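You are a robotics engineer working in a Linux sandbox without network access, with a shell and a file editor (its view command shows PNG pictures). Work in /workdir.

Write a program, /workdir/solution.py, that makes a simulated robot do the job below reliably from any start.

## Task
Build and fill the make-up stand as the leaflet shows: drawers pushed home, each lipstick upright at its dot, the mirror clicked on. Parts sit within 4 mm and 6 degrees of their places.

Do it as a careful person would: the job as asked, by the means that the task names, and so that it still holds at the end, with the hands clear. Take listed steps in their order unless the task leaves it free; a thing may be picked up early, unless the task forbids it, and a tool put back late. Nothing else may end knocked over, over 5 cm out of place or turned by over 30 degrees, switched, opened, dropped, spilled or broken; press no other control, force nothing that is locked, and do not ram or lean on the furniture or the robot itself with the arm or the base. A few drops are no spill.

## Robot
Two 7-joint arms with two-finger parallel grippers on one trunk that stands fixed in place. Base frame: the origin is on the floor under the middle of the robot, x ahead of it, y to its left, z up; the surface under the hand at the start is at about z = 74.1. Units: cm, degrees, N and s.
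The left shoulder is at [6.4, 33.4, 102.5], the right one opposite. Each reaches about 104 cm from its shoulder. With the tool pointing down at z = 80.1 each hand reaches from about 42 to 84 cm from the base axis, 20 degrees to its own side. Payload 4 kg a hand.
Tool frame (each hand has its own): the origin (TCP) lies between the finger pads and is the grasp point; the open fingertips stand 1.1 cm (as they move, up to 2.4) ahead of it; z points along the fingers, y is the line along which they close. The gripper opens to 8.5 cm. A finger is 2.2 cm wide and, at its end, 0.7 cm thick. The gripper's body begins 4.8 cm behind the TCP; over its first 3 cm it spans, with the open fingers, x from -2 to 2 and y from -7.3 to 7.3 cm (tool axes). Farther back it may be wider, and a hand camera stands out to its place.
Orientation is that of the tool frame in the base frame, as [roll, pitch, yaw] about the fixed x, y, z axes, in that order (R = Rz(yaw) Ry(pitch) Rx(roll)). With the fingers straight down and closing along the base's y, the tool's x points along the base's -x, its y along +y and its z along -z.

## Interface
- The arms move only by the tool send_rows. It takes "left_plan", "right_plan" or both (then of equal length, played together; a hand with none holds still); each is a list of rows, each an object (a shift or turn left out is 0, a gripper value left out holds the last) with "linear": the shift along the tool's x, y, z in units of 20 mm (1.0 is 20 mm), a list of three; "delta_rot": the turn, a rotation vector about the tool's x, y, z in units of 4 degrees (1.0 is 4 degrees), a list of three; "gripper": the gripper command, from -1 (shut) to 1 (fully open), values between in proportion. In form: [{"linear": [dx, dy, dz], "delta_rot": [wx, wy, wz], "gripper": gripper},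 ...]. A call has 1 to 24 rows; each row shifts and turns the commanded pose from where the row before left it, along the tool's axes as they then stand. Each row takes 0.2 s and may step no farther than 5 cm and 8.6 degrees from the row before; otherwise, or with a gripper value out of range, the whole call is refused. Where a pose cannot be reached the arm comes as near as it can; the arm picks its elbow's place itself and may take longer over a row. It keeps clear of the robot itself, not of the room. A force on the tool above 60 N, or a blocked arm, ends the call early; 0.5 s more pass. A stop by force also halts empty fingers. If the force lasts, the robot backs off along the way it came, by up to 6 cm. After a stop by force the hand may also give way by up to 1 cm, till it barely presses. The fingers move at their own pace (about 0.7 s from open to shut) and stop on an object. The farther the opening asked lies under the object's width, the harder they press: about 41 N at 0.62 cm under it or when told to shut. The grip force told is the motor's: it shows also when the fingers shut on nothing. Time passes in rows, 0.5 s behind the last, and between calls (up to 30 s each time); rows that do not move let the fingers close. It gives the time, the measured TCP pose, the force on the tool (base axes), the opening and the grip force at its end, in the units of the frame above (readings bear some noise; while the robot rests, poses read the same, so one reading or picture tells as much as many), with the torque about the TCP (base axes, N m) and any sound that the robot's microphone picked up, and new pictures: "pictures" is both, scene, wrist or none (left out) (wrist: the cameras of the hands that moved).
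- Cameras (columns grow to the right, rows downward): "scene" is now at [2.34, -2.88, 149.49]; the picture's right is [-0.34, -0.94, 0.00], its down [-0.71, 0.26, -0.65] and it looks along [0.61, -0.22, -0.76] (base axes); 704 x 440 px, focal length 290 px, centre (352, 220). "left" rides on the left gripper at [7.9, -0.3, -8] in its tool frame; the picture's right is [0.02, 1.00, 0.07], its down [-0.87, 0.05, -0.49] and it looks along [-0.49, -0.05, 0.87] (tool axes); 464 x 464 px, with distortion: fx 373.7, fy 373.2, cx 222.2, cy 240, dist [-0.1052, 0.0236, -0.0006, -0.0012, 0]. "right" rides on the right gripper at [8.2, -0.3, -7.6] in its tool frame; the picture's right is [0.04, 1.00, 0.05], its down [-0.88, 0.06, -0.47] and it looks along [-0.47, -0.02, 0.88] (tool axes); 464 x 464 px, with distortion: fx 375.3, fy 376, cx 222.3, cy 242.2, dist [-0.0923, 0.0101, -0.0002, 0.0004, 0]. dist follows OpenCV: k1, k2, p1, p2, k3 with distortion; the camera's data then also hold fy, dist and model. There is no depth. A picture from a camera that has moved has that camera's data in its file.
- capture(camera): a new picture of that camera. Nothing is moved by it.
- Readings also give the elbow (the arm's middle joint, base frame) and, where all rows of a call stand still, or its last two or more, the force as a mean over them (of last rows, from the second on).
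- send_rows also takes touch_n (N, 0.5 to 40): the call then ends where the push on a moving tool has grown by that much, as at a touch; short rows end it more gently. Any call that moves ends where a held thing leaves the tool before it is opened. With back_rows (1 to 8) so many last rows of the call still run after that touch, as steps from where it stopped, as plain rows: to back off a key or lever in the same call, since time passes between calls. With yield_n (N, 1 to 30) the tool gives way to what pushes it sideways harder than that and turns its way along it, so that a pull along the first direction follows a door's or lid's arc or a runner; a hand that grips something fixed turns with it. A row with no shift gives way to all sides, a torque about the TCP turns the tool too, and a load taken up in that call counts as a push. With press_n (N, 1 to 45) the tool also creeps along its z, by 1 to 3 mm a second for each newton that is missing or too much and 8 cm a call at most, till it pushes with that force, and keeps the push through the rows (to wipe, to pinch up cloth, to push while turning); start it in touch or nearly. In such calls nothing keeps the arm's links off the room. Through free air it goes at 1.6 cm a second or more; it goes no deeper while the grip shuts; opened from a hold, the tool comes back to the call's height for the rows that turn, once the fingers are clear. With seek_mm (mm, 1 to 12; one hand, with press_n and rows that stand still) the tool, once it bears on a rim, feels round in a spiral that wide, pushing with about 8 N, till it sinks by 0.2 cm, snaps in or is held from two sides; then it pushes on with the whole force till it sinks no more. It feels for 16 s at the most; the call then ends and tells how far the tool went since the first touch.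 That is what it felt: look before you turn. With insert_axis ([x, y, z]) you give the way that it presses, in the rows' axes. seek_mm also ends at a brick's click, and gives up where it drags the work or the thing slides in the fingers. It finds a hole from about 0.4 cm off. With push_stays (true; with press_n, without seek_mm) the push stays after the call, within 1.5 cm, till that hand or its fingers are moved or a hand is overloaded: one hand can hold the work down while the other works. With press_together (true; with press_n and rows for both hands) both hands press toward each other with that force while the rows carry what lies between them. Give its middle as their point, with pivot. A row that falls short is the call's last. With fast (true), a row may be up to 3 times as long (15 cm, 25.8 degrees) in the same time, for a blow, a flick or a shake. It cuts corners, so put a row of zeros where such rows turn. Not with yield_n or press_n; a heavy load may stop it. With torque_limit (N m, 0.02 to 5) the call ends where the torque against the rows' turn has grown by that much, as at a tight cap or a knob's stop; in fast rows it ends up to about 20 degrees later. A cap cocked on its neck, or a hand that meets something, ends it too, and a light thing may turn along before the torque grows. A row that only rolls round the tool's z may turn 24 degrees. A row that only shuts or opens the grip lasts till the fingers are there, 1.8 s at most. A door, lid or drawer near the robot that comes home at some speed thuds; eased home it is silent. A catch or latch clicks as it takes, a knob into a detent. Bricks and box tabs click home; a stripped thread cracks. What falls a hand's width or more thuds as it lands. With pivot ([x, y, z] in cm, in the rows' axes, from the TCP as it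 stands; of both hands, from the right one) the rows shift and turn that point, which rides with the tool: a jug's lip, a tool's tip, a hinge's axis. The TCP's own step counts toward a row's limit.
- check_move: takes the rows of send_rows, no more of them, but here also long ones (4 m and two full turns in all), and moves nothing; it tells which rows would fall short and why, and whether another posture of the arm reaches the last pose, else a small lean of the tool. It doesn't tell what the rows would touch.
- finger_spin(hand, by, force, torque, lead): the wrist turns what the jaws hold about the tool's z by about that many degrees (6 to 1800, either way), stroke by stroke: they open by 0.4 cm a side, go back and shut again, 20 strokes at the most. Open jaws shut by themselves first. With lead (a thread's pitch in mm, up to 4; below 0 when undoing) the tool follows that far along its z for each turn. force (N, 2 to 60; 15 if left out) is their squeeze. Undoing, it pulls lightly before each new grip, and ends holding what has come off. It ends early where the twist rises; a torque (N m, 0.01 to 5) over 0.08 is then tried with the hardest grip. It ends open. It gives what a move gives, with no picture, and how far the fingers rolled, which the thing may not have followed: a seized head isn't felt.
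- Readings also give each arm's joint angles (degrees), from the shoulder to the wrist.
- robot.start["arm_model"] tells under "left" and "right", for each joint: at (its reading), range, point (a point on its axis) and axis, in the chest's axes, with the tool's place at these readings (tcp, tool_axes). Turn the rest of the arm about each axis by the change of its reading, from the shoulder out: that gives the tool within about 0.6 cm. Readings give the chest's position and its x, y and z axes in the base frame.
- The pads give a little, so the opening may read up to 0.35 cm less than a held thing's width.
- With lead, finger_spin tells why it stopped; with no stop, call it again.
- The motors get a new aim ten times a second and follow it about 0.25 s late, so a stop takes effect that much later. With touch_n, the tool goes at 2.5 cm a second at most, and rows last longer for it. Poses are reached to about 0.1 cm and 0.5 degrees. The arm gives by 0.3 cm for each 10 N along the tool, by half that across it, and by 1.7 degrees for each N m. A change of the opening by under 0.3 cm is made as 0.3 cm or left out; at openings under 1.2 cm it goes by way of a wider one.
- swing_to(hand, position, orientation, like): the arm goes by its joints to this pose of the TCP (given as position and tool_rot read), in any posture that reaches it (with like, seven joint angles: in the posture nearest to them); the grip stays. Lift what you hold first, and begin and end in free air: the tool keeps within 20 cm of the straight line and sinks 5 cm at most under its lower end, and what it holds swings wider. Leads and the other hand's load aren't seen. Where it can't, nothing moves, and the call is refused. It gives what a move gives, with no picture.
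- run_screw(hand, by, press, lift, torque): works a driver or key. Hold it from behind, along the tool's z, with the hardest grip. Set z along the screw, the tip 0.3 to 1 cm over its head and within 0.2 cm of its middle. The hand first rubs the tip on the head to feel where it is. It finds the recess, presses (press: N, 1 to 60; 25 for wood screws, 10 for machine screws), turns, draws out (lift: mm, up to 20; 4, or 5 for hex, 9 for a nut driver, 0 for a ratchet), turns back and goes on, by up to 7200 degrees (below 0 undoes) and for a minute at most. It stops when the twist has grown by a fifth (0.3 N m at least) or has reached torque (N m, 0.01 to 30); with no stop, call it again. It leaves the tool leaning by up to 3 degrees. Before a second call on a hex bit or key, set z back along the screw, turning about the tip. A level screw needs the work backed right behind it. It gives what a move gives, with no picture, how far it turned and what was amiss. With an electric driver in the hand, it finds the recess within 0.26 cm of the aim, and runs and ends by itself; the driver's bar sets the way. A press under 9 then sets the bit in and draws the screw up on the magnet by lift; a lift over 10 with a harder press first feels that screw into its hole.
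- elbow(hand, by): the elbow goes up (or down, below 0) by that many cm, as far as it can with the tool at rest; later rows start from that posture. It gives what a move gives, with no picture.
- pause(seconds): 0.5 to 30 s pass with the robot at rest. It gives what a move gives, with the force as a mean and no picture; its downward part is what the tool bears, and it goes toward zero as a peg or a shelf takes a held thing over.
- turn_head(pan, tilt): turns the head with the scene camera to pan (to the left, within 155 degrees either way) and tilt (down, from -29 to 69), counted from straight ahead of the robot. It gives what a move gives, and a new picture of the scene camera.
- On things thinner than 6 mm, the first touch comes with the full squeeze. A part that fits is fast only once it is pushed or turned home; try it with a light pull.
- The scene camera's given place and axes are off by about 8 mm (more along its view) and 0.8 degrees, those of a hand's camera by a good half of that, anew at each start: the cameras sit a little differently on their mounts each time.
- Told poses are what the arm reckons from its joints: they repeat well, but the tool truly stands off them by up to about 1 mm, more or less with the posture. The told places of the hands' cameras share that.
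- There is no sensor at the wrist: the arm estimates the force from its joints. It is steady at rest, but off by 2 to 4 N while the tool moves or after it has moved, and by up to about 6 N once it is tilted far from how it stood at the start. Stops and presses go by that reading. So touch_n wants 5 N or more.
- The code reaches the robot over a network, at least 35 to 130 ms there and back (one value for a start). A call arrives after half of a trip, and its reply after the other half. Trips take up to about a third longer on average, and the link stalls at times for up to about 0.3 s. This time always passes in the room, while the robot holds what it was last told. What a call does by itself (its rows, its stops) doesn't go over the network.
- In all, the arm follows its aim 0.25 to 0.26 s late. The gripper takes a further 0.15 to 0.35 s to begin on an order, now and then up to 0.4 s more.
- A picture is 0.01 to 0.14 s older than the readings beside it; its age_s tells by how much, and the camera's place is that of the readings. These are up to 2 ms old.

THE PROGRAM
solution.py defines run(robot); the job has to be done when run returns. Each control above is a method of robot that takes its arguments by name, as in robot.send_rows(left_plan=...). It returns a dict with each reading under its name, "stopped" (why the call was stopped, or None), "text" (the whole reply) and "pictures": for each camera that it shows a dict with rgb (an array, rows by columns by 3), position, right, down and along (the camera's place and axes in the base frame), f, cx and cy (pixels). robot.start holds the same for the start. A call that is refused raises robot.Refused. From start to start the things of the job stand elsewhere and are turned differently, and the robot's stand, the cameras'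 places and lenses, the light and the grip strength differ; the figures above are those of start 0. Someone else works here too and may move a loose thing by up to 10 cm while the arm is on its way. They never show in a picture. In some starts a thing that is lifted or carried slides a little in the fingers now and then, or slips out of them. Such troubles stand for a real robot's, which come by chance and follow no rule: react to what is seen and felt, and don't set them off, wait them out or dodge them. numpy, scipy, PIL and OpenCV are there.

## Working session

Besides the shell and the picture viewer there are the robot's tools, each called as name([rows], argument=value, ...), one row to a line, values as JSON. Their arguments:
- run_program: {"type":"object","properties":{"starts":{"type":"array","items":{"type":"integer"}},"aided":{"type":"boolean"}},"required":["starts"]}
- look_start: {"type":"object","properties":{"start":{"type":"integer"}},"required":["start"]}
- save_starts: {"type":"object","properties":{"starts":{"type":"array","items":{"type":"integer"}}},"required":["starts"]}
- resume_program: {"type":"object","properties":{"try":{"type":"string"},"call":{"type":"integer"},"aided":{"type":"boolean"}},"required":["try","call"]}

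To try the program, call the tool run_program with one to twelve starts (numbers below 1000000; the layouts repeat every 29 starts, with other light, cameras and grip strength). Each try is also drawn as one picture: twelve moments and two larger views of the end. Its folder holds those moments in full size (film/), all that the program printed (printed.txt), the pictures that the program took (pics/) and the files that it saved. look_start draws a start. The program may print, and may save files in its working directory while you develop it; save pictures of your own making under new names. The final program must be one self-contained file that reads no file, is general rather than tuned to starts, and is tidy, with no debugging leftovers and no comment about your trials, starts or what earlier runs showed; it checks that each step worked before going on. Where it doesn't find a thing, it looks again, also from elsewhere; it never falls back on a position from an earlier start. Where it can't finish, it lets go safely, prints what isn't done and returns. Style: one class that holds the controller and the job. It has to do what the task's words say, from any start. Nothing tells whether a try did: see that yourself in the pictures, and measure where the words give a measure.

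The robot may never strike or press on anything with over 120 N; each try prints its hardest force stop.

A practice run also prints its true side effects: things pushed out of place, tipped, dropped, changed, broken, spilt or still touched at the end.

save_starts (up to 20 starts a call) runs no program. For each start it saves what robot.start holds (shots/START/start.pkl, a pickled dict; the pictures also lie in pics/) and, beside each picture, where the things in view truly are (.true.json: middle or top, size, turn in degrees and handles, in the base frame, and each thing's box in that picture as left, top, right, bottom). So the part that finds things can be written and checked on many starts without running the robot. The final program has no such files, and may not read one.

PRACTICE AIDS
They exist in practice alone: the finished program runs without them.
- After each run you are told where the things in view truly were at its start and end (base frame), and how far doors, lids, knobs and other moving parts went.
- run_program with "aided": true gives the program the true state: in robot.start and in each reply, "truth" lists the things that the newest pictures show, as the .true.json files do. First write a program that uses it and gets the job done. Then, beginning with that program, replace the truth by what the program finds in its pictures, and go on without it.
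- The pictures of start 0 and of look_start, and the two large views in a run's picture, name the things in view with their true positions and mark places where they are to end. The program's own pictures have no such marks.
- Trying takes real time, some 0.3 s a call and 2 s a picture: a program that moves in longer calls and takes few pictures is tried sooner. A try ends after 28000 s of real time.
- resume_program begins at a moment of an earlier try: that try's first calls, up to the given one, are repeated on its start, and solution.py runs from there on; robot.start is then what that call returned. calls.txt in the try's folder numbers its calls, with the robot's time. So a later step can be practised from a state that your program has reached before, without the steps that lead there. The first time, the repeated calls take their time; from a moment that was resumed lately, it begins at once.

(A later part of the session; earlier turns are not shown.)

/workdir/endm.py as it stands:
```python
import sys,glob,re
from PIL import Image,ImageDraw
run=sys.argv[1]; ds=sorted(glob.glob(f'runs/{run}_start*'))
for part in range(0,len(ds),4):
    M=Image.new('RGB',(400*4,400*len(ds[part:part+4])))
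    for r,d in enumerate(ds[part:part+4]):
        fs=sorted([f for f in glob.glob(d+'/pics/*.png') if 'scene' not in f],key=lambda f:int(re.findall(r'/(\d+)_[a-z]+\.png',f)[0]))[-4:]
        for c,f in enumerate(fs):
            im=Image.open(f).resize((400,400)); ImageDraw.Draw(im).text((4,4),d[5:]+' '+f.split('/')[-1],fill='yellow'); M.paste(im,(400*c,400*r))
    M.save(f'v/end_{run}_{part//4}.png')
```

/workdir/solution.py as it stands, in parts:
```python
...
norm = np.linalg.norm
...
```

View /workdir/v/end_085_0.png

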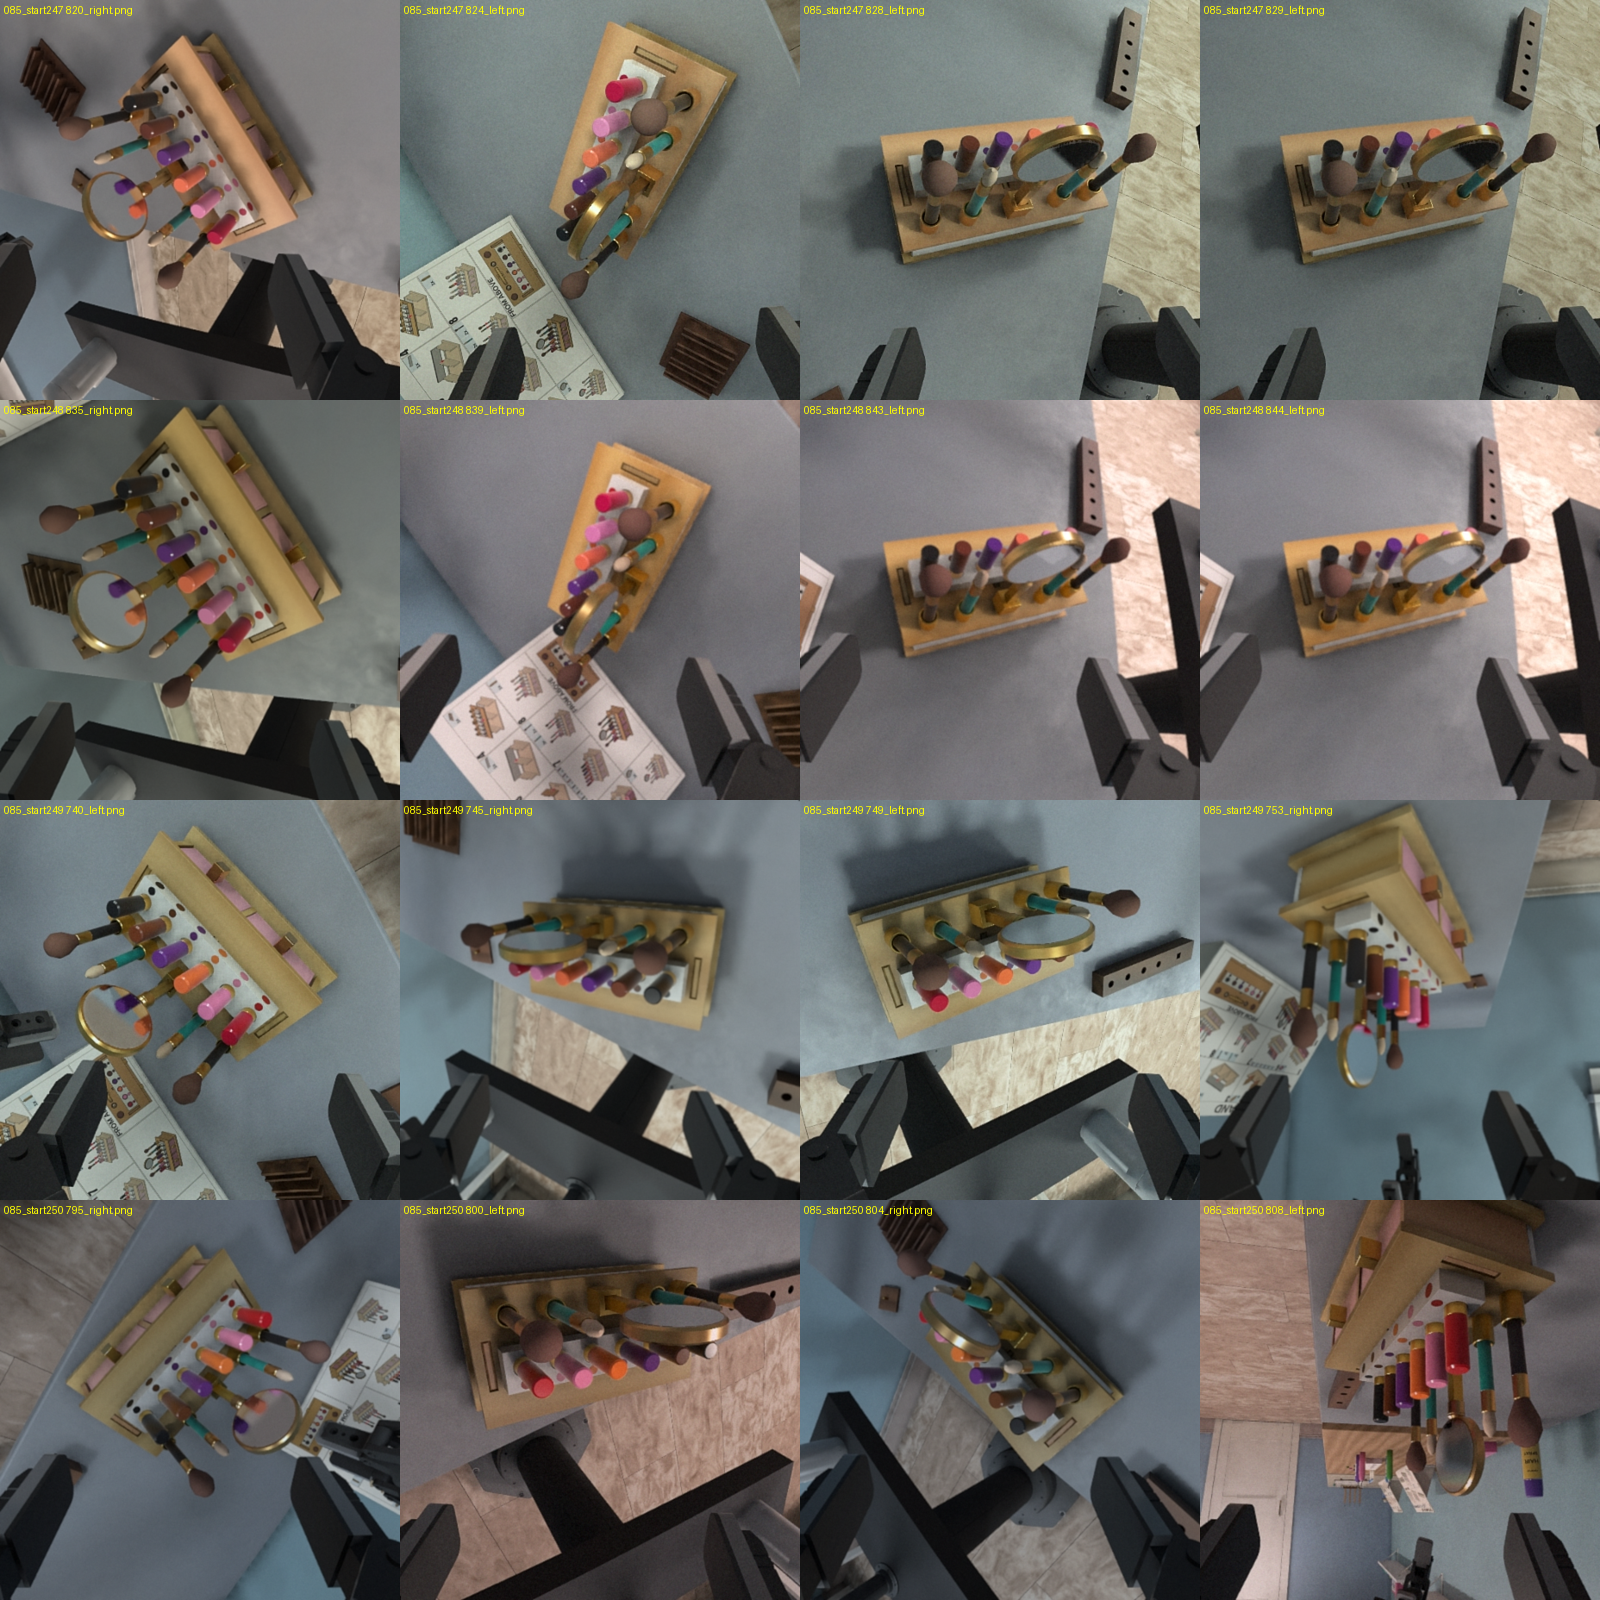

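View /workdir/v/end_085_1.png

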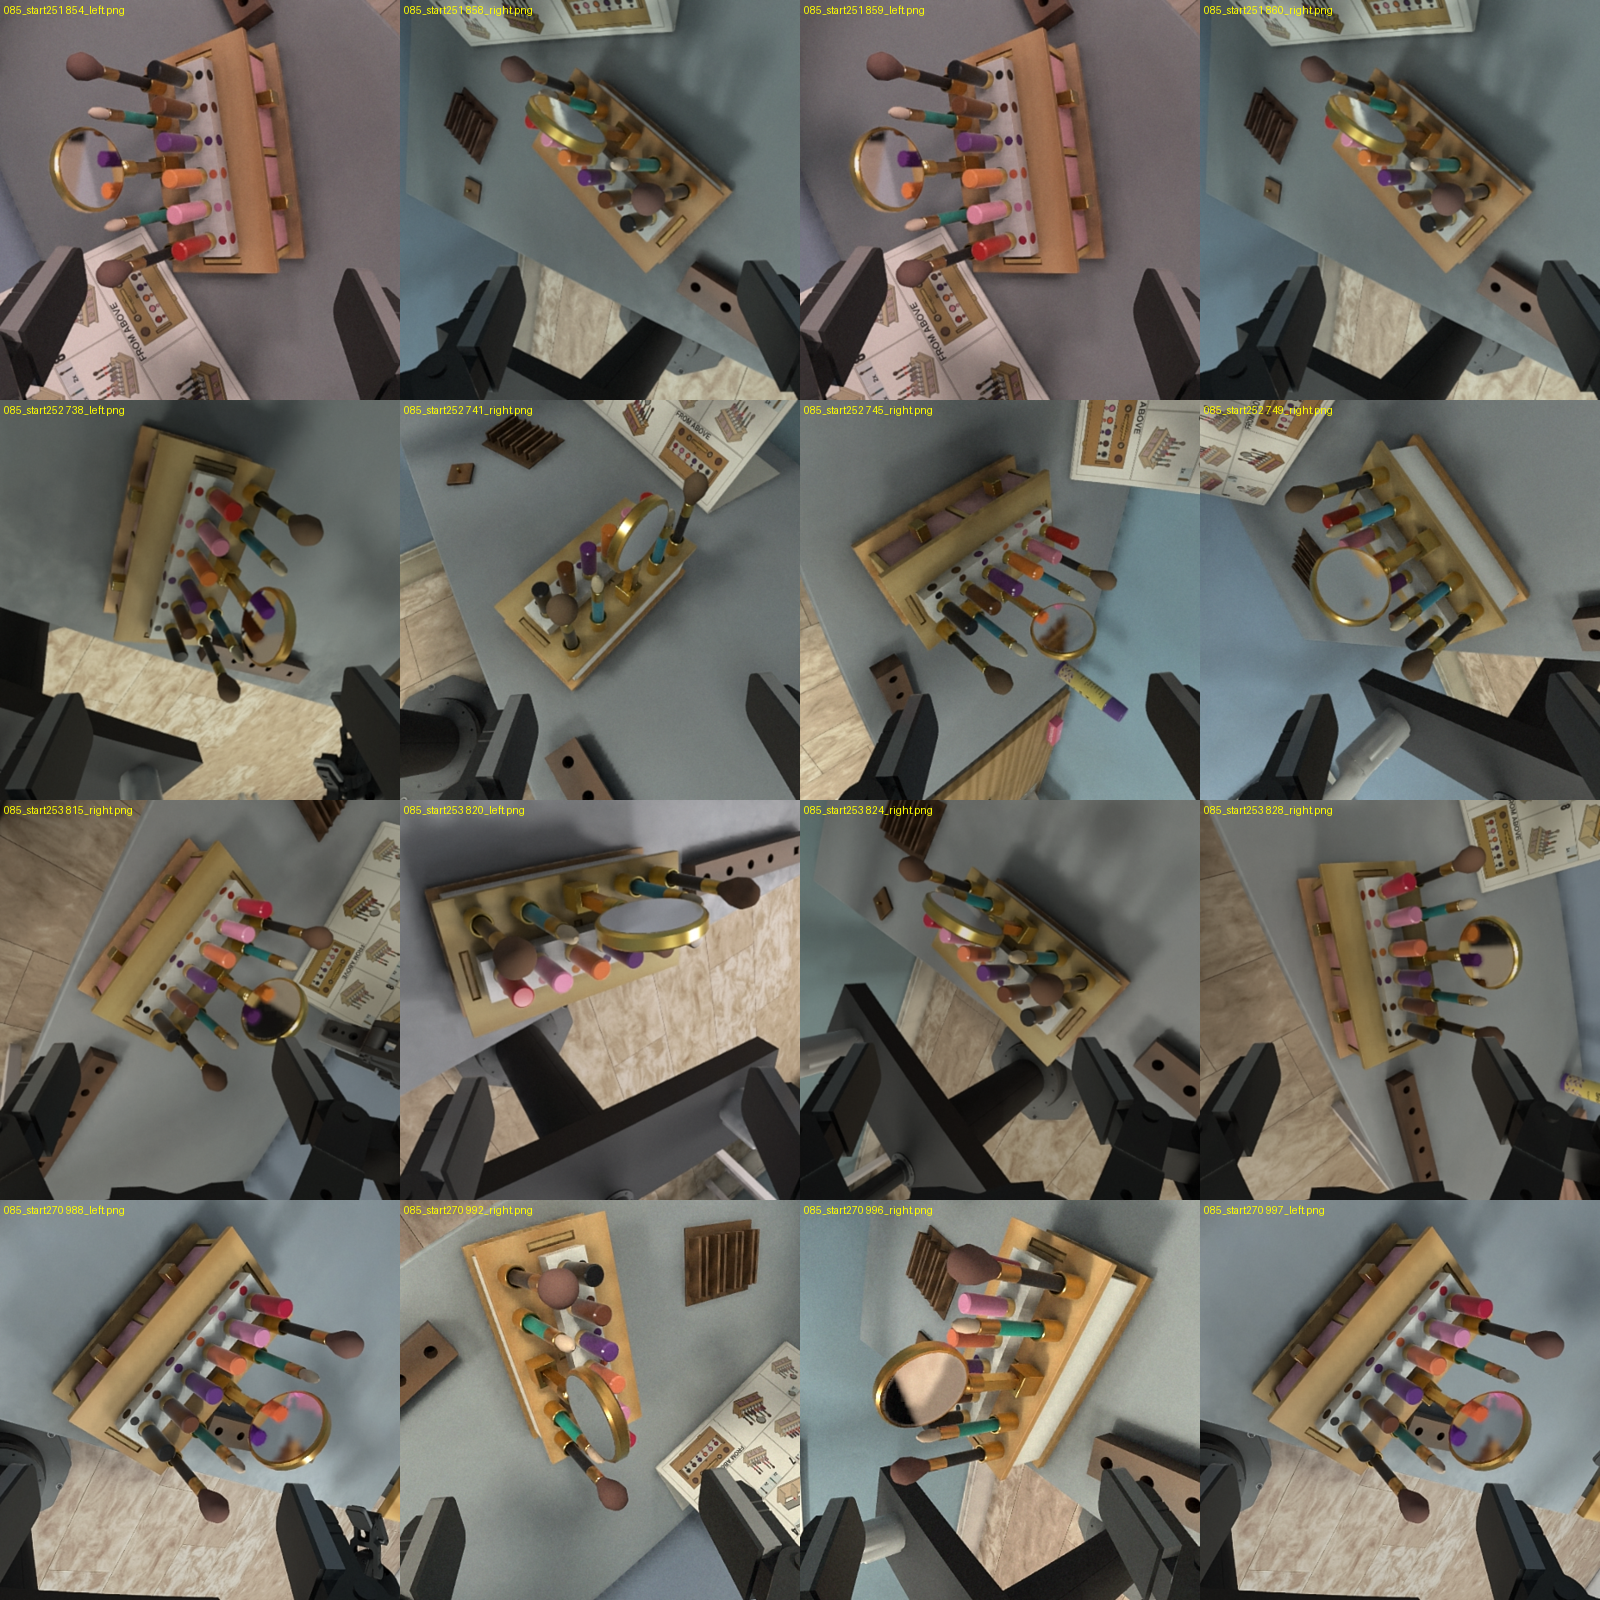

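run_program(starts=[254,255,256,257,258,274])

```text
start 254: the program ran to its end; ended at 1268 s after 744 calls; force stops 0; side effects: none; picture: runs/086_start254/film.png
truly, at the start (base frame, cm): make-up stand base middle [57.9, -9.9, 74.2], turned -30.0 degrees; upright panel middle [66.7, 33.9, 77.5], turned 81.0 degrees; upright panel middle [66.5, 27.9, 77.5], turned 82.0 degrees; upright panel middle [65.9, 24.0, 77.5], turned 82.0 degrees; white back panel middle [66.6, 36.0, 77.1], turned 172.0 degrees; pink drawer middle [58.8, 8.3, 76.2], turned -88.0 degrees; pink drawer middle [74.0, 7.2, 76.2], turned 170.0 degrees; top deck middle [71.6, -38.0, 75.3], turned 159.0 degrees; ruby lipstick middle [52.2, -41.9, 77.1], turned 173.0 degrees; rose lipstick middle [52.9, -24.6, 77.1], turned -117.0 degrees; coral lipstick middle [54.0, -33.5, 77.1], turned -134.0 degrees; plum lipstick middle [49.9, -50.1, 77.1], turned -165.0 degrees; cocoa lipstick middle [49.9, -27.9, 77.1], turned -44.0 degrees; onyx lipstick middle [70.9, -53.7, 77.1], turned 174.0 degrees; black powder brush middle [42.1, -31.1, 80.5], turned 49.0 degrees; teal shadow brush middle [42.4, -35.5, 79.7], turned -105.0 degrees
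truly, at the end (base frame, cm): make-up stand base middle [55.1, -0.9, 74.2], turned -89.0 degrees; upright panel middle [55.4, -12.7, 77.8], turned -89.0 degrees; upright panel middle [55.0, 10.8, 77.8], turned -90.0 degrees; upright panel middle [55.2, -0.9, 77.8], turned -89.0 degrees; pink drawer middle [54.3, 5.0, 77.6], turned -89.0 degrees; pink drawer middle [54.5, -6.7, 77.6], turned -89.0 degrees; top deck middle [55.6, -0.9, 82.5], turned -89.0 degrees; ruby lipstick middle [55.2, 8.1, 85.5], turned -141.0 degrees; rose lipstick middle [55.2, 4.5, 85.5], turned -56.0 degrees; coral lipstick middle [55.2, 0.9, 85.5], turned -101.0 degrees; plum lipstick middle [55.3, -2.7, 85.5], turned -105.0 degrees; cocoa lipstick middle [55.5, -6.3, 85.5], turned -31.0 degrees; onyx lipstick middle [55.5, -9.9, 85.5], turned -124.0 degrees; black powder brush middle [60.6, -10.7, 88.2], turned -115.0 degrees; teal shadow brush middle [60.3, 4.8, 87.4], turned -145.0 degrees; teal shadow brush middle [60.5, -6.4, 87.4], turned 164.0 degrees
The stand is built and filled.

start 255: the program ran to its end; ended at 1263 s after 771 calls; force stops 0; side effects: none; picture: runs/086_start255/film.png
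truly, at the start (base frame, cm): make-up stand base middle [70.6, -3.5, 74.0], turned 88.0 degrees; upright panel middle [75.2, 38.7, 77.1], turned 84.0 degrees; upright panel middle [74.8, 35.0, 77.1], turned 84.0 degrees; upright panel middle [74.4, 31.3, 77.1], turned 84.0 degrees; white back panel middle [74.9, 41.0, 76.7], turned 174.0 degrees; pink drawer middle [57.8, 17.4, 75.9], turned -106.0 degrees; pink drawer middle [78.8, 17.6, 75.9], turned -102.0 degrees; top deck middle [82.9, -34.1, 75.0], turned -82.0 degrees; ruby lipstick middle [66.8, -30.1, 76.7], turned -83.0 degrees; rose lipstick middle [57.2, -14.2, 76.7], turned 103.0 degrees; coral lipstick middle [70.1, -34.6, 76.7], turned 67.0 degrees; plum lipstick middle [53.9, -19.5, 76.7], turned -173.0 degrees; cocoa lipstick middle [61.2, -43.6, 76.7], turned -30.0 degrees; onyx lipstick middle [63.7, -57.9, 76.7], turned -138.0 degrees; black powder brush middle [53.9, -24.0, 79.9], turned -60.0 degrees; teal shadow brush middle [53.9, -28.2, 79.2], turned 35.0 degrees
truly, at the end (base frame, cm): make-up stand base middle [61.6, -0.6, 74.0], turned -167.0 degrees; upright panel middle [72.3, 1.6, 77.3], turned 12.0 degrees; upright panel middle [50.9, -3.2, 77.3], turned -167.0 degrees; upright panel middle [61.6, -0.8, 77.3], turned -167.0 degrees; white back panel middle [62.9, -6.6, 76.9], turned -167.0 degrees; pink drawer middle [56.1, -1.2, 77.2], turned -167.0 degrees; pink drawer middle [66.8, 1.2, 77.2], turned -167.0 degrees; top deck middle [61.7, -1.2, 81.7], turned -167.0 degrees; ruby lipstick middle [69.8, 0.9, 84.5], turned -56.0 degrees; rose lipstick middle [66.5, 0.1, 84.5], turned 146.0 degrees; coral lipstick middle [63.3, -0.6, 84.5], turned 109.0 degrees; plum lipstick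 middle [60.0, -1.3, 84.5], turned -160.0 degrees; cocoa lipstick middle [56.8, -2.0, 84.5], turned 29.0 degrees; onyx lipstick middle [53.5, -2.8, 84.5], turned -81.0 degrees; black powder brush middle [53.7, -7.5, 87.1], turned -17.0 degrees; teal shadow brush middle [67.8, -4.4, 86.3], turned 2.0 degrees
The stand is built and filled.

start 256: the program ran to its end; ended at 1247 s after 747 calls; force stops 0; side effects: none; picture: runs/086_start256/film.png
truly, at the start (base frame, cm): make-up stand base middle [54.5, 14.9, 74.1], turned -175.0 degrees; upright panel middle [58.2, 58.5, 77.2], turned 120.0 degrees; upright panel middle [62.2, 54.8, 77.2], turned 123.0 degrees; upright panel middle [64.2, 51.7, 77.2], turned 123.0 degrees; white back panel middle [58.2, 61.1, 76.8], turned -147.0 degrees; pink drawer middle [46.1, 31.0, 76.0], turned -102.0 degrees; pink drawer middle [62.6, 33.0, 76.0], turned -72.0 degrees; top deck middle [78.7, -13.7, 75.1], turned 90.0 degrees; ruby lipstick middle [62.8, -33.6, 76.7], turned 159.0 degrees; rose lipstick middle [60.8, -3.3, 76.7], turned -72.0 degrees; coral lipstick middle [66.8, -28.5, 76.7], turned -25.0 degrees; plum lipstick middle [53.8, -3.8, 76.7], turned -46.0 degrees; cocoa lipstick middle [62.5, -16.7, 76.7], turned 137.0 degrees; onyx lipstick middle [60.6, -21.5, 76.7], turned 111.0 degrees; black powder brush middle [45.3, -3.6, 80.0], turned 77.0 degrees; teal shadow brush middle [45.8, -7.7, 79.2], turned -153.0 degrees
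truly, at the end (base frame, cm): make-up stand base middle [54.5, 14.9, 74.1], turned -175.0 degrees; upright panel middle [65.3, 15.8, 77.4], turned -175.0 degrees; upright panel middle [43.6, 13.7, 77.4], turned 6.0 degrees; upright panel middle [54.5, 14.8, 77.4], turned 5.0 degrees; pink drawer middle [49.0, 15.0, 77.2], turned -175.0 degrees; pink drawer middle [59.8, 16.0, 77.2], turned -175.0 degrees; top deck middle [54.6, 14.4, 81.8], turned -175.0 degrees; ruby lipstick middle [62.8, 15.4, 84.6], turned 134.0 degrees; rose lipstick middle [59.5, 15.1, 84.6], turned -51.0 degrees; coral lipstick middle [56.2, 14.8, 84.6], turned -5.0 degrees; plum lipstick middle [52.9, 14.4, 84.6], turned 4.0 degrees; cocoa lipstick middle [49.6, 14.1, 84.6], turned 111.0 degrees; onyx lipstick middle [46.3, 13.8, 84.6], turned 147.0 degrees; black powder brush middle [64.1, 10.8, 87.1], turned -158.0 degrees; teal shadow brush middle [49.8, 9.4, 86.4], turned -176.0 degrees; teal shadow brush middle [60.1, 10.4, 86.4], turned 20.0 degrees
Mishap: the fingers met something on their way to the upright.
The stand is built and filled.

start 257: the program ran to its end; ended at 1316 s after 784 calls; force stops 0; side effects: none; picture: runs/086_start257/film.png
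truly, at the start (base frame, cm): make-up stand base middle [60.7, 18.6, 74.9], turned 139.0 degrees; upright panel middle [64.2, 63.2, 78.1], turned 118.0 degrees; upright panel middle [66.0, 59.8, 78.1], turned 117.0 degrees; upright panel middle [67.8, 56.4, 78.1], turned 118.0 degrees; white back panel middle [62.5, 66.7, 77.8], turned -153.0 degrees; pink drawer middle [45.9, 40.0, 76.9], turned -70.0 degrees; pink drawer middle [61.5, 41.5, 76.9], turned -83.0 degrees; top deck middle [92.6, -7.3, 76.0], turned 119.0 degrees; ruby lipstick middle [68.2, -3.8, 77.7], turned -74.0 degrees; rose lipstick middle [72.4, -16.4, 77.7], turned -98.0 degrees; coral lipstick middle [70.2, 2.5, 77.7], turned -107.0 degrees; plum lipstick middle [63.0, -7.2, 77.7], turned -96.0 degrees; cocoa lipstick middle [74.8, -10.7, 77.7], turned -54.0 degrees; onyx lipstick middle [74.3, -0.6, 77.7], turned 71.0 degrees; black powder brush middle [54.7, -2.4, 81.1], turned -99.0 degrees; teal shadow brush middle [58.7, -21.3, 80.3], turned 166.0 degrees
truly, at the end (base frame, cm): make-up stand base middle [60.7, 18.4, 74.9], turned 139.0 degrees; upright panel middle [69.3, 10.8, 78.4], turned -41.0 degrees; upright panel middle [60.7, 18.3, 78.4], turned -40.0 degrees; upright panel middle [52.1, 25.8, 78.4], turned -41.0 degrees; white back panel middle [56.6, 13.6, 77.9], turned 139.0 degrees; pink drawer middle [65.5, 15.3, 78.2], turned 139.0 degrees; pink drawer middle [56.8, 22.7, 78.2], turned 139.0 degrees; top deck middle [60.4, 18.0, 82.9], turned 139.0 degrees; ruby lipstick middle [67.2, 12.6, 85.9], turned -70.0 degrees; rose lipstick middle [64.6, 14.8, 85.9], turned -95.0 degrees; coral lipstick middle [62.0, 17.1, 85.9], turned -103.0 degrees; plum lipstick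 middle [59.3, 19.3, 85.9], turned -137.0 degrees; cocoa lipstick middle [56.8, 21.6, 85.9], turned -19.0 degrees; onyx lipstick middle [54.1, 23.9, 85.9], turned 75.0 degrees; black powder brush middle [50.2, 20.8, 88.5], turned -50.0 degrees; teal shadow brush middle [53.3, 18.1, 87.7], turned -160.0 degrees
Mishap: the right arm did not follow its way.
The stand is built and filled.

start 258: the program ran to its end; ended at 1281 s after 747 calls; force stops 0; side effects: none; picture: runs/086_start258/film.png
truly, at the start (base frame, cm): make-up stand base middle [64.1, 16.6, 74.2], turned -62.0 degrees; upright panel middle [57.7, 61.9, 77.4], turned 133.0 degrees; upright panel middle [57.5, 58.9, 77.4], turned 134.0 degrees; upright panel middle [62.8, 56.4, 77.4], turned 133.0 degrees; white back panel middle [55.1, 64.6, 77.0], turned 43.0 degrees; pink drawer middle [45.8, 38.6, 76.1], turned 22.0 degrees; pink drawer middle [62.3, 43.9, 76.1], turned -80.0 degrees; top deck middle [92.2, 5.1, 75.3], turned 171.0 degrees; ruby lipstick middle [71.9, -1.3, 76.9], turned -112.0 degrees; rose lipstick middle [73.5, 2.3, 76.9], turned 37.0 degrees; coral lipstick middle [59.0, -11.7, 76.9], turned -91.0 degrees; plum lipstick middle [80.8, -27.6, 76.9], turned 25.0 degrees; cocoa lipstick middle [72.4, -8.7, 76.9], turned 5.0 degrees; onyx lipstick middle [60.4, -4.0, 76.9], turned -180.0 degrees; black powder brush middle [49.1, 2.0, 80.2], turned 138.0 degrees; teal shadow brush middle [50.5, -1.9, 79.5], turned 24.0 degrees
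truly, at the end (base frame, cm): make-up stand base middle [61.5, 19.3, 74.2], turned -90.0 degrees; upright panel middle [61.5, 8.2, 77.6], turned 90.0 degrees; upright panel middle [61.6, 19.2, 77.6], turned 90.0 degrees; upright panel middle [61.6, 30.3, 77.6], turned 90.0 degrees; pink drawer middle [60.8, 24.8, 77.4], turned -90.0 degrees; pink drawer middle [60.8, 13.7, 77.4], turned -90.0 degrees; top deck middle [61.9, 19.2, 82.0], turned -90.0 degrees; ruby lipstick middle [61.7, 27.7, 84.9], turned -157.0 degrees; rose lipstick middle [61.6, 24.2, 84.9], turned 22.0 degrees; coral lipstick middle [61.6, 20.8, 84.9], turned 0.0 degrees; plum lipstick middle [61.6, 17.6, 84.9], turned 69.0 degrees; cocoa lipstick middle [61.6, 14.1, 84.9], turned 34.0 degrees; onyx lipstick middle [61.6, 10.7, 84.9], turned -165.0 degrees; black powder brush middle [66.5, 28.4, 87.4], turned 154.0 degrees; teal shadow brush middle [66.4, 24.5, 86.7], turned 55.0 degrees; teal shadow brush middle [66.4, 14.0, 86.7], turned 49.0 degrees
The stand is built and filled.

start 274: the program ran to its end; ended at 1376 s after 824 calls; force stops 0; side effects: none; picture: runs/086_start274/film.png
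truly, at the start (base frame, cm): make-up stand base middle [70.0, -14.4, 74.9], turned -31.0 degrees; upright panel middle [78.5, 27.6, 78.2], turned 86.0 degrees; upright panel middle [78.2, 23.6, 78.2], turned 86.0 degrees; upright panel middle [77.9, 19.7, 78.2], turned 86.0 degrees; white back panel middle [78.7, 31.6, 77.8], turned -4.0 degrees; pink drawer middle [70.5, 7.3, 76.9], turned 179.0 degrees; pink drawer middle [87.3, 7.9, 76.9], turned 171.0 degrees; top deck middle [70.4, -54.2, 76.0], turned 2.0 degrees; ruby lipstick middle [64.2, -28.9, 77.8], turned 3.0 degrees; rose lipstick middle [43.9, -44.8, 77.8], turned 18.0 degrees; coral lipstick middle [67.9, -32.3, 77.8], turned 80.0 degrees; plum lipstick middle [62.7, -22.8, 77.8], turned -175.0 degrees; cocoa lipstick middle [57.2, -40.0, 77.8], turned 135.0 degrees; onyx lipstick middle [72.7, -28.7, 77.8], turned -123.0 degrees; black powder brush middle [53.1, -28.0, 81.2], turned 151.0 degrees; teal shadow brush middle [52.7, -32.4, 80.4], turned -104.0 degrees
truly, at the end (base frame, cm): make-up stand base middle [61.3, 0.5, 74.9], turned -90.0 degrees; upright panel middle [61.4, 0.5, 78.4], turned 91.0 degrees; upright panel middle [61.4, 12.2, 78.4], turned -91.0 degrees; upright panel middle [61.4, -11.2, 78.4], turned 91.0 degrees; white back panel middle [68.1, 0.5, 78.0], turned -90.0 degrees; pink drawer middle [60.6, 6.3, 78.3], turned -90.0 degrees; pink drawer middle [60.6, -5.4, 78.3], turned -90.0 degrees; top deck middle [61.8, 0.5, 83.2], turned -90.0 degrees; ruby lipstick middle [61.6, 9.4, 86.2], turned 32.0 degrees; rose lipstick middle [61.6, 5.9, 86.2], turned 17.0 degrees; coral lipstick middle [61.6, 2.2, 86.2], turned 64.0 degrees; plum lipstick middle [61.6,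 -1.3, 86.2], turned -161.0 degrees; cocoa lipstick middle [61.5, -4.9, 86.2], turned -150.0 degrees; onyx lipstick middle [61.6, -8.4, 86.2], turned -93.0 degrees; black powder brush middle [66.7, -9.4, 88.9], turned -43.0 degrees; teal shadow brush middle [66.6, 6.1, 88.1], turned -59.0 degrees
The stand is built and filled.
```

```bash
cd /workdir && cmp solution.py final_085.py && cmp solution.py runs/086_start274/solution.py && echo same && python endm.py 086 && ls v/end_086* && cat > t_truth.py <<'E'
import numpy as np
# true end places as the run replies gave them: base, yaw, uprights, back, drawers, deck, lipsticks, powder, shadow
T={
247:((61.7,-17.1,74.3),23,[(71.8,-12.7,77.7),(61.7,-17.0,77.7),(51.6,-21.3,77.7)],[(59.4,-11.4,77.3)],[],(61.6,-16.7,82.1),[(54.0,-20.2),(57.1,-18.9),(60.1,-17.6),(63.2,-16.3),(66.2,-15.0),(69.3,-13.7)],84.9,[(51.3,-16.2),(68.3,-8.9)],[(64.6,-10.6),(55.0,-14.6)]),
248:((61.3,-10.0,74.3),24,[(50.9,-14.5,77.8),(61.2,-9.8,77.8),(71.6,-5.3,77.8)],[(58.7,-4.2,77.3)],[],(61.1,-9.5,82.3),[(53.4,-13.3),(56.4,-11.8),(59.6,-10.5),(62.7,-9.0),(66.0,-7.7),(69.1,-6.3)],85.3,[(50.4,-9.2),(68.0,-1.4)],[(64.1,-3.1),(54.3,-7.5)]),
249:((58.8,-4.5,75.3),-85,[(60.0,-15.5,78.7),(57.9,6.5,78.7),(58.9,-4.4,78.7)],[(65.0,-4.0,78.2)],[(57.6,.9,78.5),(58.7,-10.0,78.5)],(59.4,-4.4,83.1),[(58.3,3.9),(58.6,.6),(59.0,-2.8),(59.2,-6.1),(59.6,-9.5),(59.9,-12.9)],86.0,[(63.0,5.3)],[(63.4,1.2)]),
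250:((59.7,5.4,74.7),-94,[(59.0,-6.0,78.2),(60.6,16.8,78.2),(59.8,5.4,78.2)],[(66.1,5.0,77.7)],[(58.6,-.2,78.0),(59.5,11.1,78.0)],(60.2,5.4,82.8),[(60.5,14.0),(60.3,10.6),(60.1,7.2),(59.8,3.7),(59.6,.2),(59.3,-3.4)],85.7,[(65.5,14.7)],[(64.5,-.4)]),
251:((61.7,-17.0,74.5),-131,[(61.8,-17.1,77.9),(54.5,-25.7,77.9),(69.1,-8.5,77.9)],[],[(64.9,-12.3,77.8),(57.6,-20.8,77.8)],(62.1,-17.4,82.5),[(67.5,-10.7),(65.2,-13.3),(63.0,-15.8),(60.8,-18.5),(58.6,-21.1),(56.3,-23.7)],85.4,[(71.8,-13.0)],[(62.1,-24.4),(69.0,-16.3)]),
252:((57.3,2.2,75.2),-153,[(47.5,-2.8,78.6),(57.4,2.2,78.6),(67.3,7.1,78.6)],[],[(52.0,.4,78.5),(62.0,5.3,78.5)],(57.5,1.9,83.1),[(64.9,5.9),(61.9,4.4),(58.9,3.0),(55.9,1.4),(52.9,-.1),(49.9,-1.6)],85.9,[(51.2,-6.3)],[(54.9,-4.5),(64.2,.2)]),
253:((57.1,5.8,75.5),-88,[(56.8,17.3,79.0),(57.6,-5.7,79.0),(57.2,5.8,79.0)],[(63.5,6.0,78.5)],[(56.2,11.6,78.8),(56.6,.1,78.8)],(57.6,5.9,83.6),[(56.9,14.6),(57.1,11.2),(57.2,7.6),(57.3,4.1),(57.4,.6),(57.6,-2.9)],86.6,[(62.6,-3.7)],[(62.1,11.5)]),
270:((63.7,3.3,74.5),168,[(74.9,.9,78.0),(63.7,3.2,78.0),(52.4,5.5,78.0)],[(62.4,-3.0,77.5)],[(69.4,2.8,77.8),(58.2,5.2,77.8)],(63.6,2.8,82.6),[(72.3,1.4),(68.8,2.0),(65.4,2.8),(61.9,3.4),(58.5,4.1),(55.1,4.8)],85.6,[(53.2,.2)],[(68.0,-2.9)]),
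254:((55.1,-.9,74.2),-89,[(55.4,-12.7,77.8),(55.0,10.8,77.8),(55.2,-.9,77.8)],[],[(54.3,5.0,77.6),(54.5,-6.7,77.6)],(55.6,-.9,82.5),[(55.2,8.1),(55.2,4.5),(55.2,.9),(55.3,-2.7),(55.5,-6.3),(55.5,-9.9)],85.5,[(60.6,-10.7)],[(60.3,4.8),(60.5,-6.4)]),
255:((61.6,-.6,74.0),-167,[(72.3,1.6,77.3),(50.9,-3.2,77.3),(61.6,-.8,77.3)],[(62.9,-6.6,76.9)],[(56.1,-1.2,77.2),(66.8,1.2,77.2)],(61.7,-1.2,81.7),[(69.8,.9),(66.5,.1),(63.3,-.6),(60.0,-1.3),(56.8,-2.0),(53.5,-2.8)],84.5,[(53.7,-7.5)],[(67.8,-4.4)]),
256:((54.5,14.9,74.1),-175,[(65.3,15.8,77.4),(43.6,13.7,77.4),(54.5,14.8,77.4)],[],[(49.0,15.0,77.2),(59.8,16.0,77.2)],(54.6,14.4,81.8),[(62.8,15.4),(59.5,15.1),(56.2,14.8),(52.9,14.4),(49.6,14.1),(46.3,13.8)],84.6,[(64.1,10.8)],[(49.8,9.4),(60.1,10.4)]),
257:((60.7,18.4,74.9),139,[(69.3,10.8,78.4),(60.7,18.3,78.4),(52.1,25.8,78.4)],[(56.6,13.6,77.9)],[(65.5,15.3,78.2),(56.8,22.7,78.2)],(60.4,18.0,82.9),[(67.2,12.6),(64.6,14.8),(62.0,17.1),(59.3,19.3),(56.8,21.6),(54.1,23.9)],85.9,[(50.2,20.8)],[(53.3,18.1)]),
258:((61.5,19.3,74.2),-90,[(61.5,8.2,77.6),(61.6,19.2,77.6),(61.6,30.3,77.6)],[],[(60.8,24.8,77.4),(60.8,13.7,77.4)],(61.9,19.2,82.0),[(61.7,27.7),(61.6,24.2),(61.6,20.8),(61.6,17.6),(61.6,14.1),(61.6,10.7)],84.9,[(66.5,28.4)],[(66.4,24.5),(66.4,14.0)]),
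274:((61.3,.5,74.9),-90,[(61.4,.5,78.4),(61.4,12.2,78.4),(61.4,-11.2,78.4)],[(68.1,.5,78.0)],[(60.6,6.3,78.3),(60.6,-5.4,78.3)],(61.8,.5,83.2),[(61.6,9.4),(61.6,5.9),(61.6,2.2),(61.6,-1.3),(61.5,-4.9),(61.6,-8.4)],86.2,[(66.7,-9.4)],[(66.6,6.1)]),
}
for k,(b,yaw,U,B,D,dk,L,lz,P,S) in T.items():
    s=(lz-b[2])/(1.4+5.8+1.3+3.55-.7); a=np.radians(yaw); R=np.array([[np.cos(a),np.sin(a)],[-np.sin(a),np.cos(a)]])
    def e(ps,seats): return '%.1f'%(10*max(min(np.linalg.norm(np.r_[R@(np.array(p[:2])-b[:2]),np.array(p[2:])-b[2]+.7*s]-s*np.array(q)) for q in seats) for p in ps)) if ps else ' - '
    print(k,'mm: upright',e(U,[(x,.1,4.3) for x in(-11.8,0,11.8)]),'back',e(B,[(0,6.55,3.85)]),'drawer',e(D,[(x,.2-.975,4.12) for x in(-5.9,5.9)]),'deck',e([dk],[(0,.5,9.05)]),
      'lip',max(e([p],[(x,.1)]) for p,x in zip(L,(-9,-5.4,-1.8,1.8,5.4,9))),'powder',e(P,[(-10,5.3),(10,5.3)]),'shadow',e(S,[(-5.6,5.3),(5.6,5.3)]))
E
python t_truth.py; grep -n "open(\|np.load\|pickle\|truth" solution.py | head -3; grep -c "^class " solution.py
```

```text
same
v/end_086_0.png
v/end_086_1.png
247 mm: upright 0.9 back 1.3 drawer  -  deck 0.9 lip 1.2 powder 1.3 shadow 1.0
248 mm: upright 1.3 back 0.6 drawer  -  deck 1.1 lip 2.5 powder 0.7 shadow 0.7
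249 mm: upright 1.6 back 0.9 drawer 1.8 deck 1.6 lip 2.7 powder 0.5 shadow 0.8
250 mm: upright 0.2 back 1.0 drawer 1.6 deck 0.4 lip 1.9 powder 0.1 shadow 0.6
251 mm: upright 1.9 back  -  drawer 1.8 deck 0.9 lip 2.6 powder 1.0 shadow 0.9
252 mm: upright 1.5 back  -  drawer 1.3 deck 1.2 lip 1.8 powder 2.3 shadow 1.5
253 mm: upright 0.4 back 0.8 drawer 1.2 deck 1.1 lip 1.5 powder 1.0 shadow 0.5
270 mm: upright 1.2 back 0.9 drawer 1.2 deck 0.7 lip 2.4 powder 1.6 shadow 0.2
254 mm: upright 0.6 back  -  drawer 1.1 deck 0.2 lip 2.1 powder 0.8 shadow 0.4
255 mm: upright 1.7 back 1.2 drawer 1.4 deck 1.5 lip 3.3 powder 0.4 shadow 1.9
256 mm: upright 1.6 back  -  drawer 1.5 deck 0.8 lip 3.0 powder 0.5 shadow 1.7
257 mm: upright 1.0 back 0.8 drawer 0.9 deck 1.0 lip 2.0 powder 2.0 shadow 0.7
258 mm: upright 1.2 back  -  drawer 0.7 deck 1.4 lip 2.0 powder 3.3 shadow 1.2
274 mm: upright 1.0 back 2.8 drawer 1.0 deck 0.1 lip 2.2 powder 1.4 shadow 0.3
1
```

View /workdir/v/end_086_0.png

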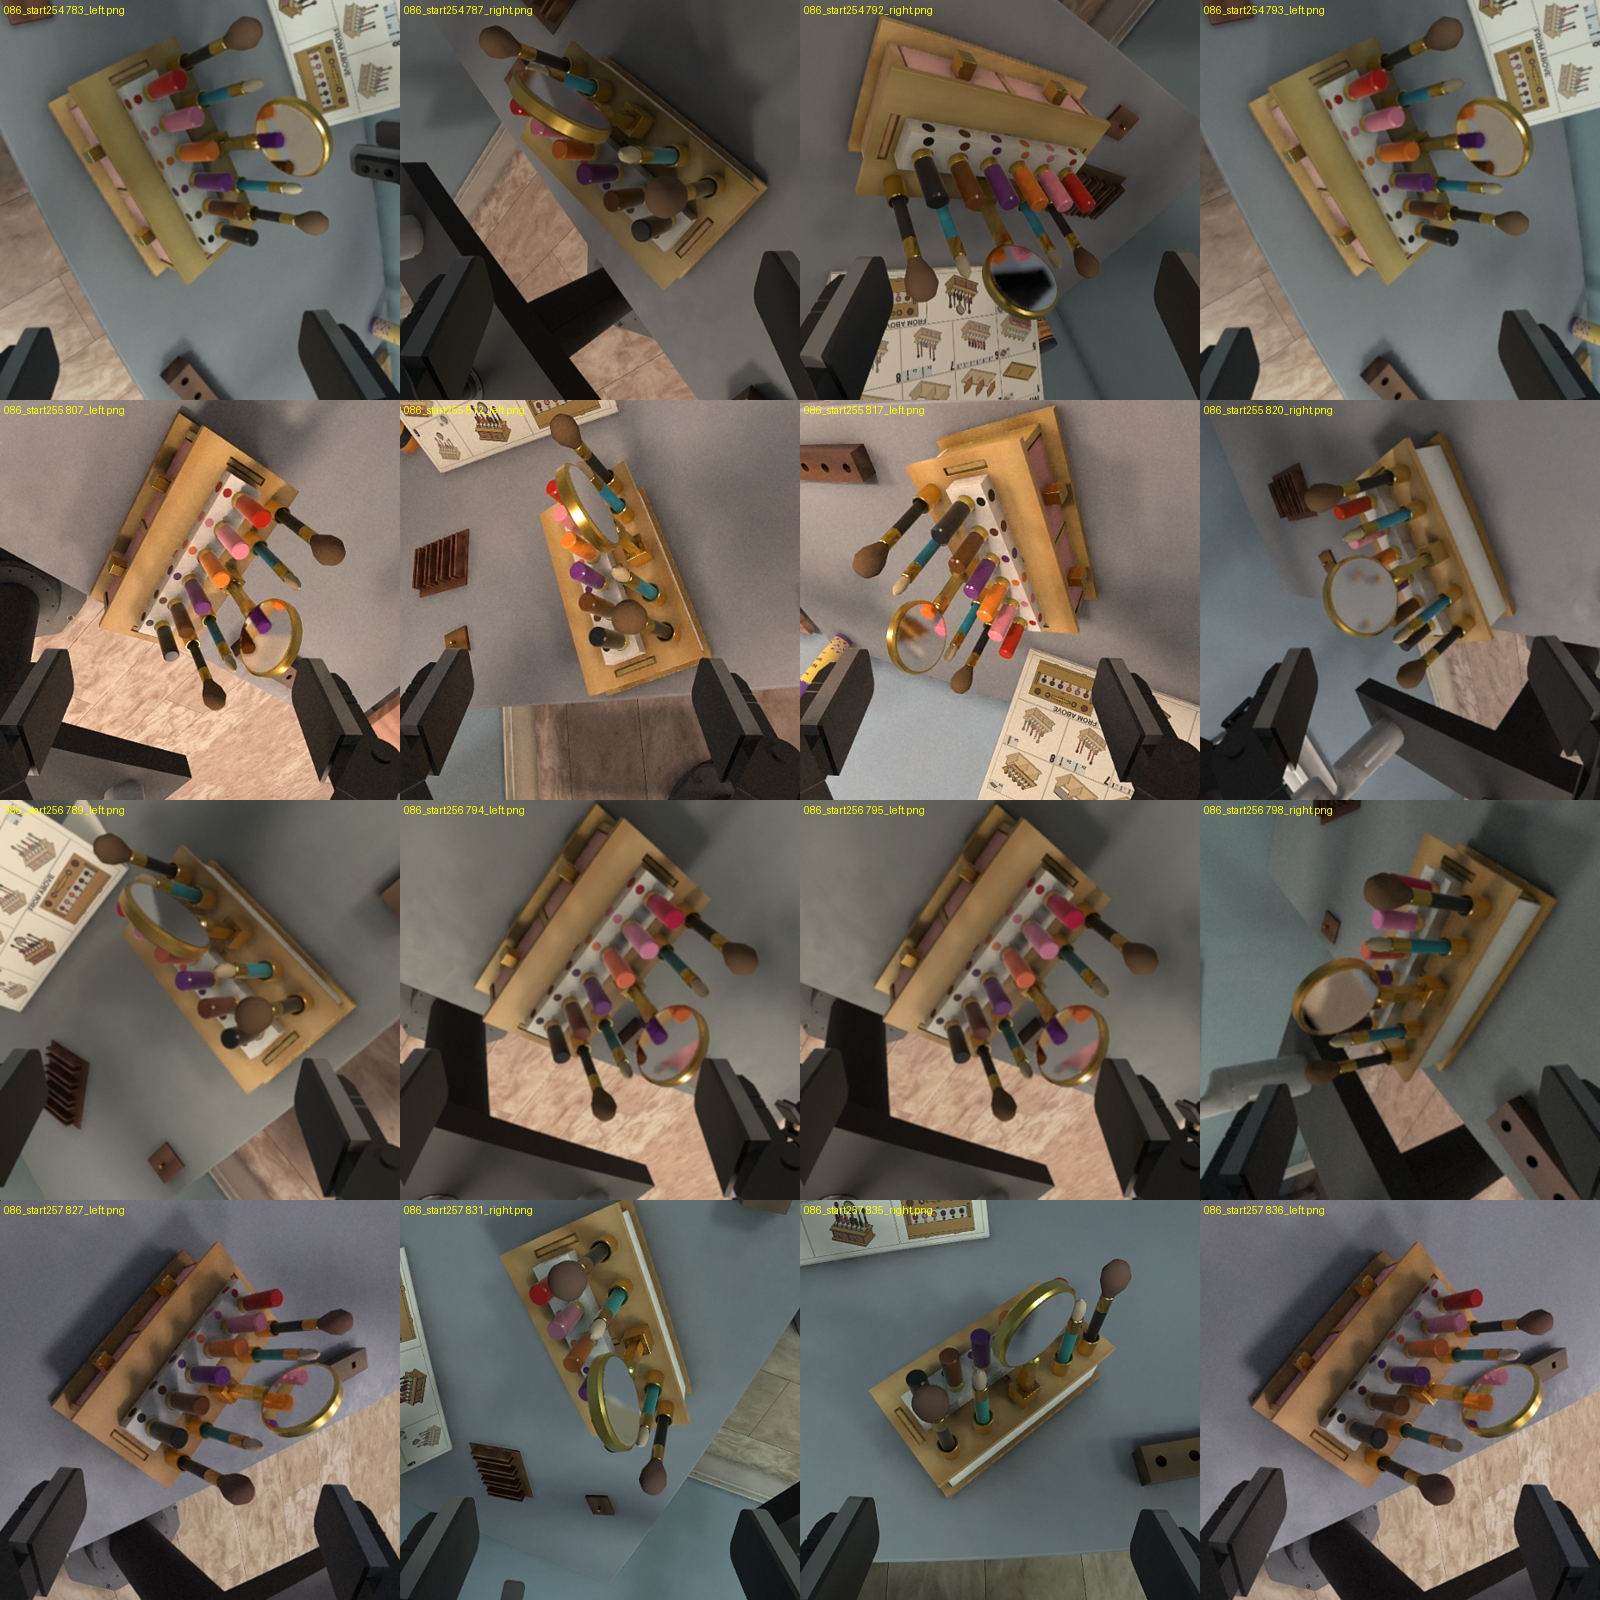

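View /workdir/v/end_086_1.png

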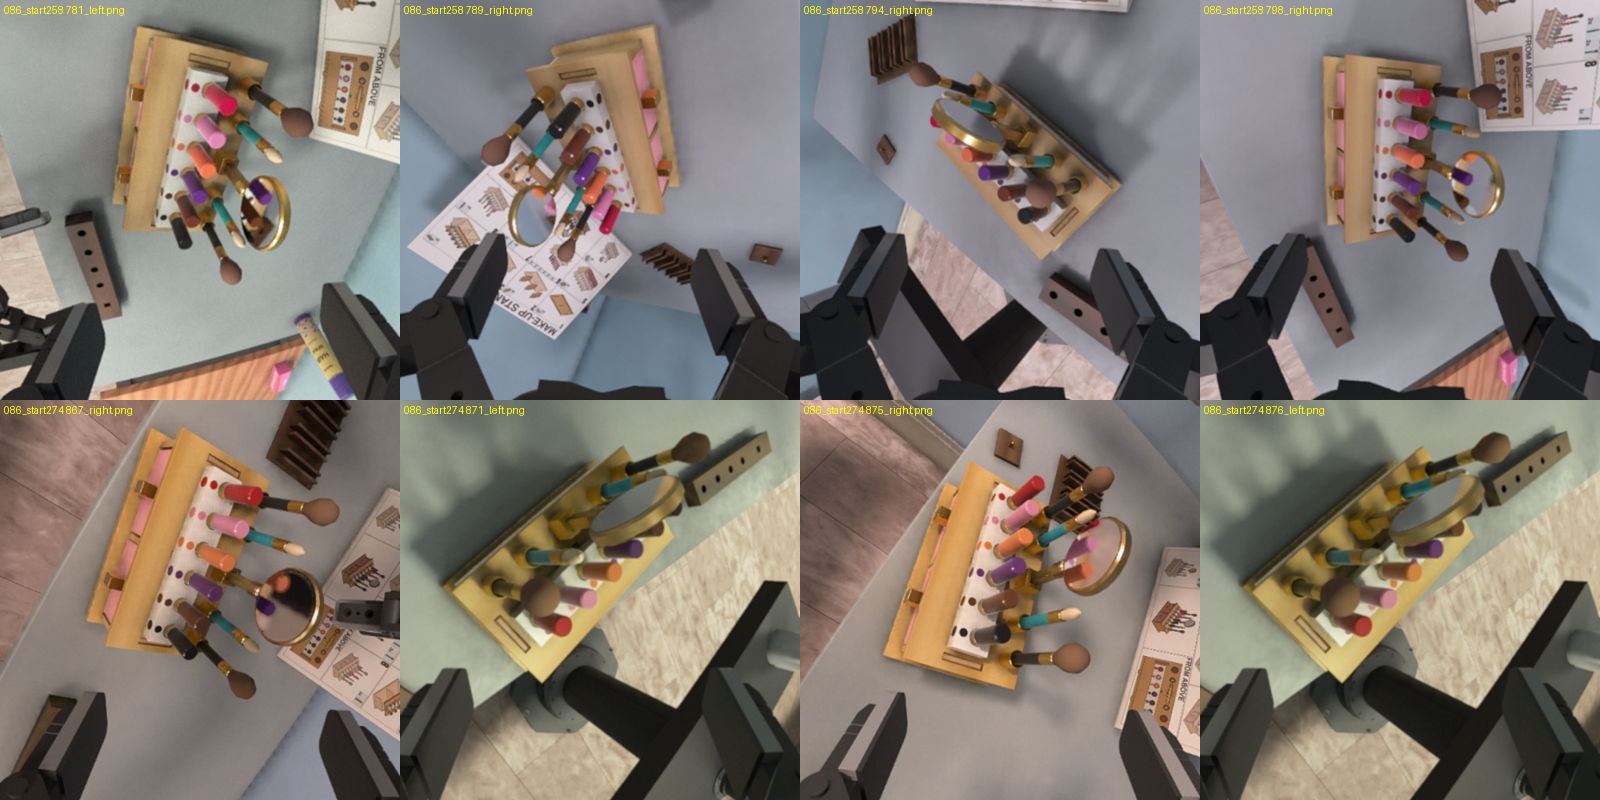

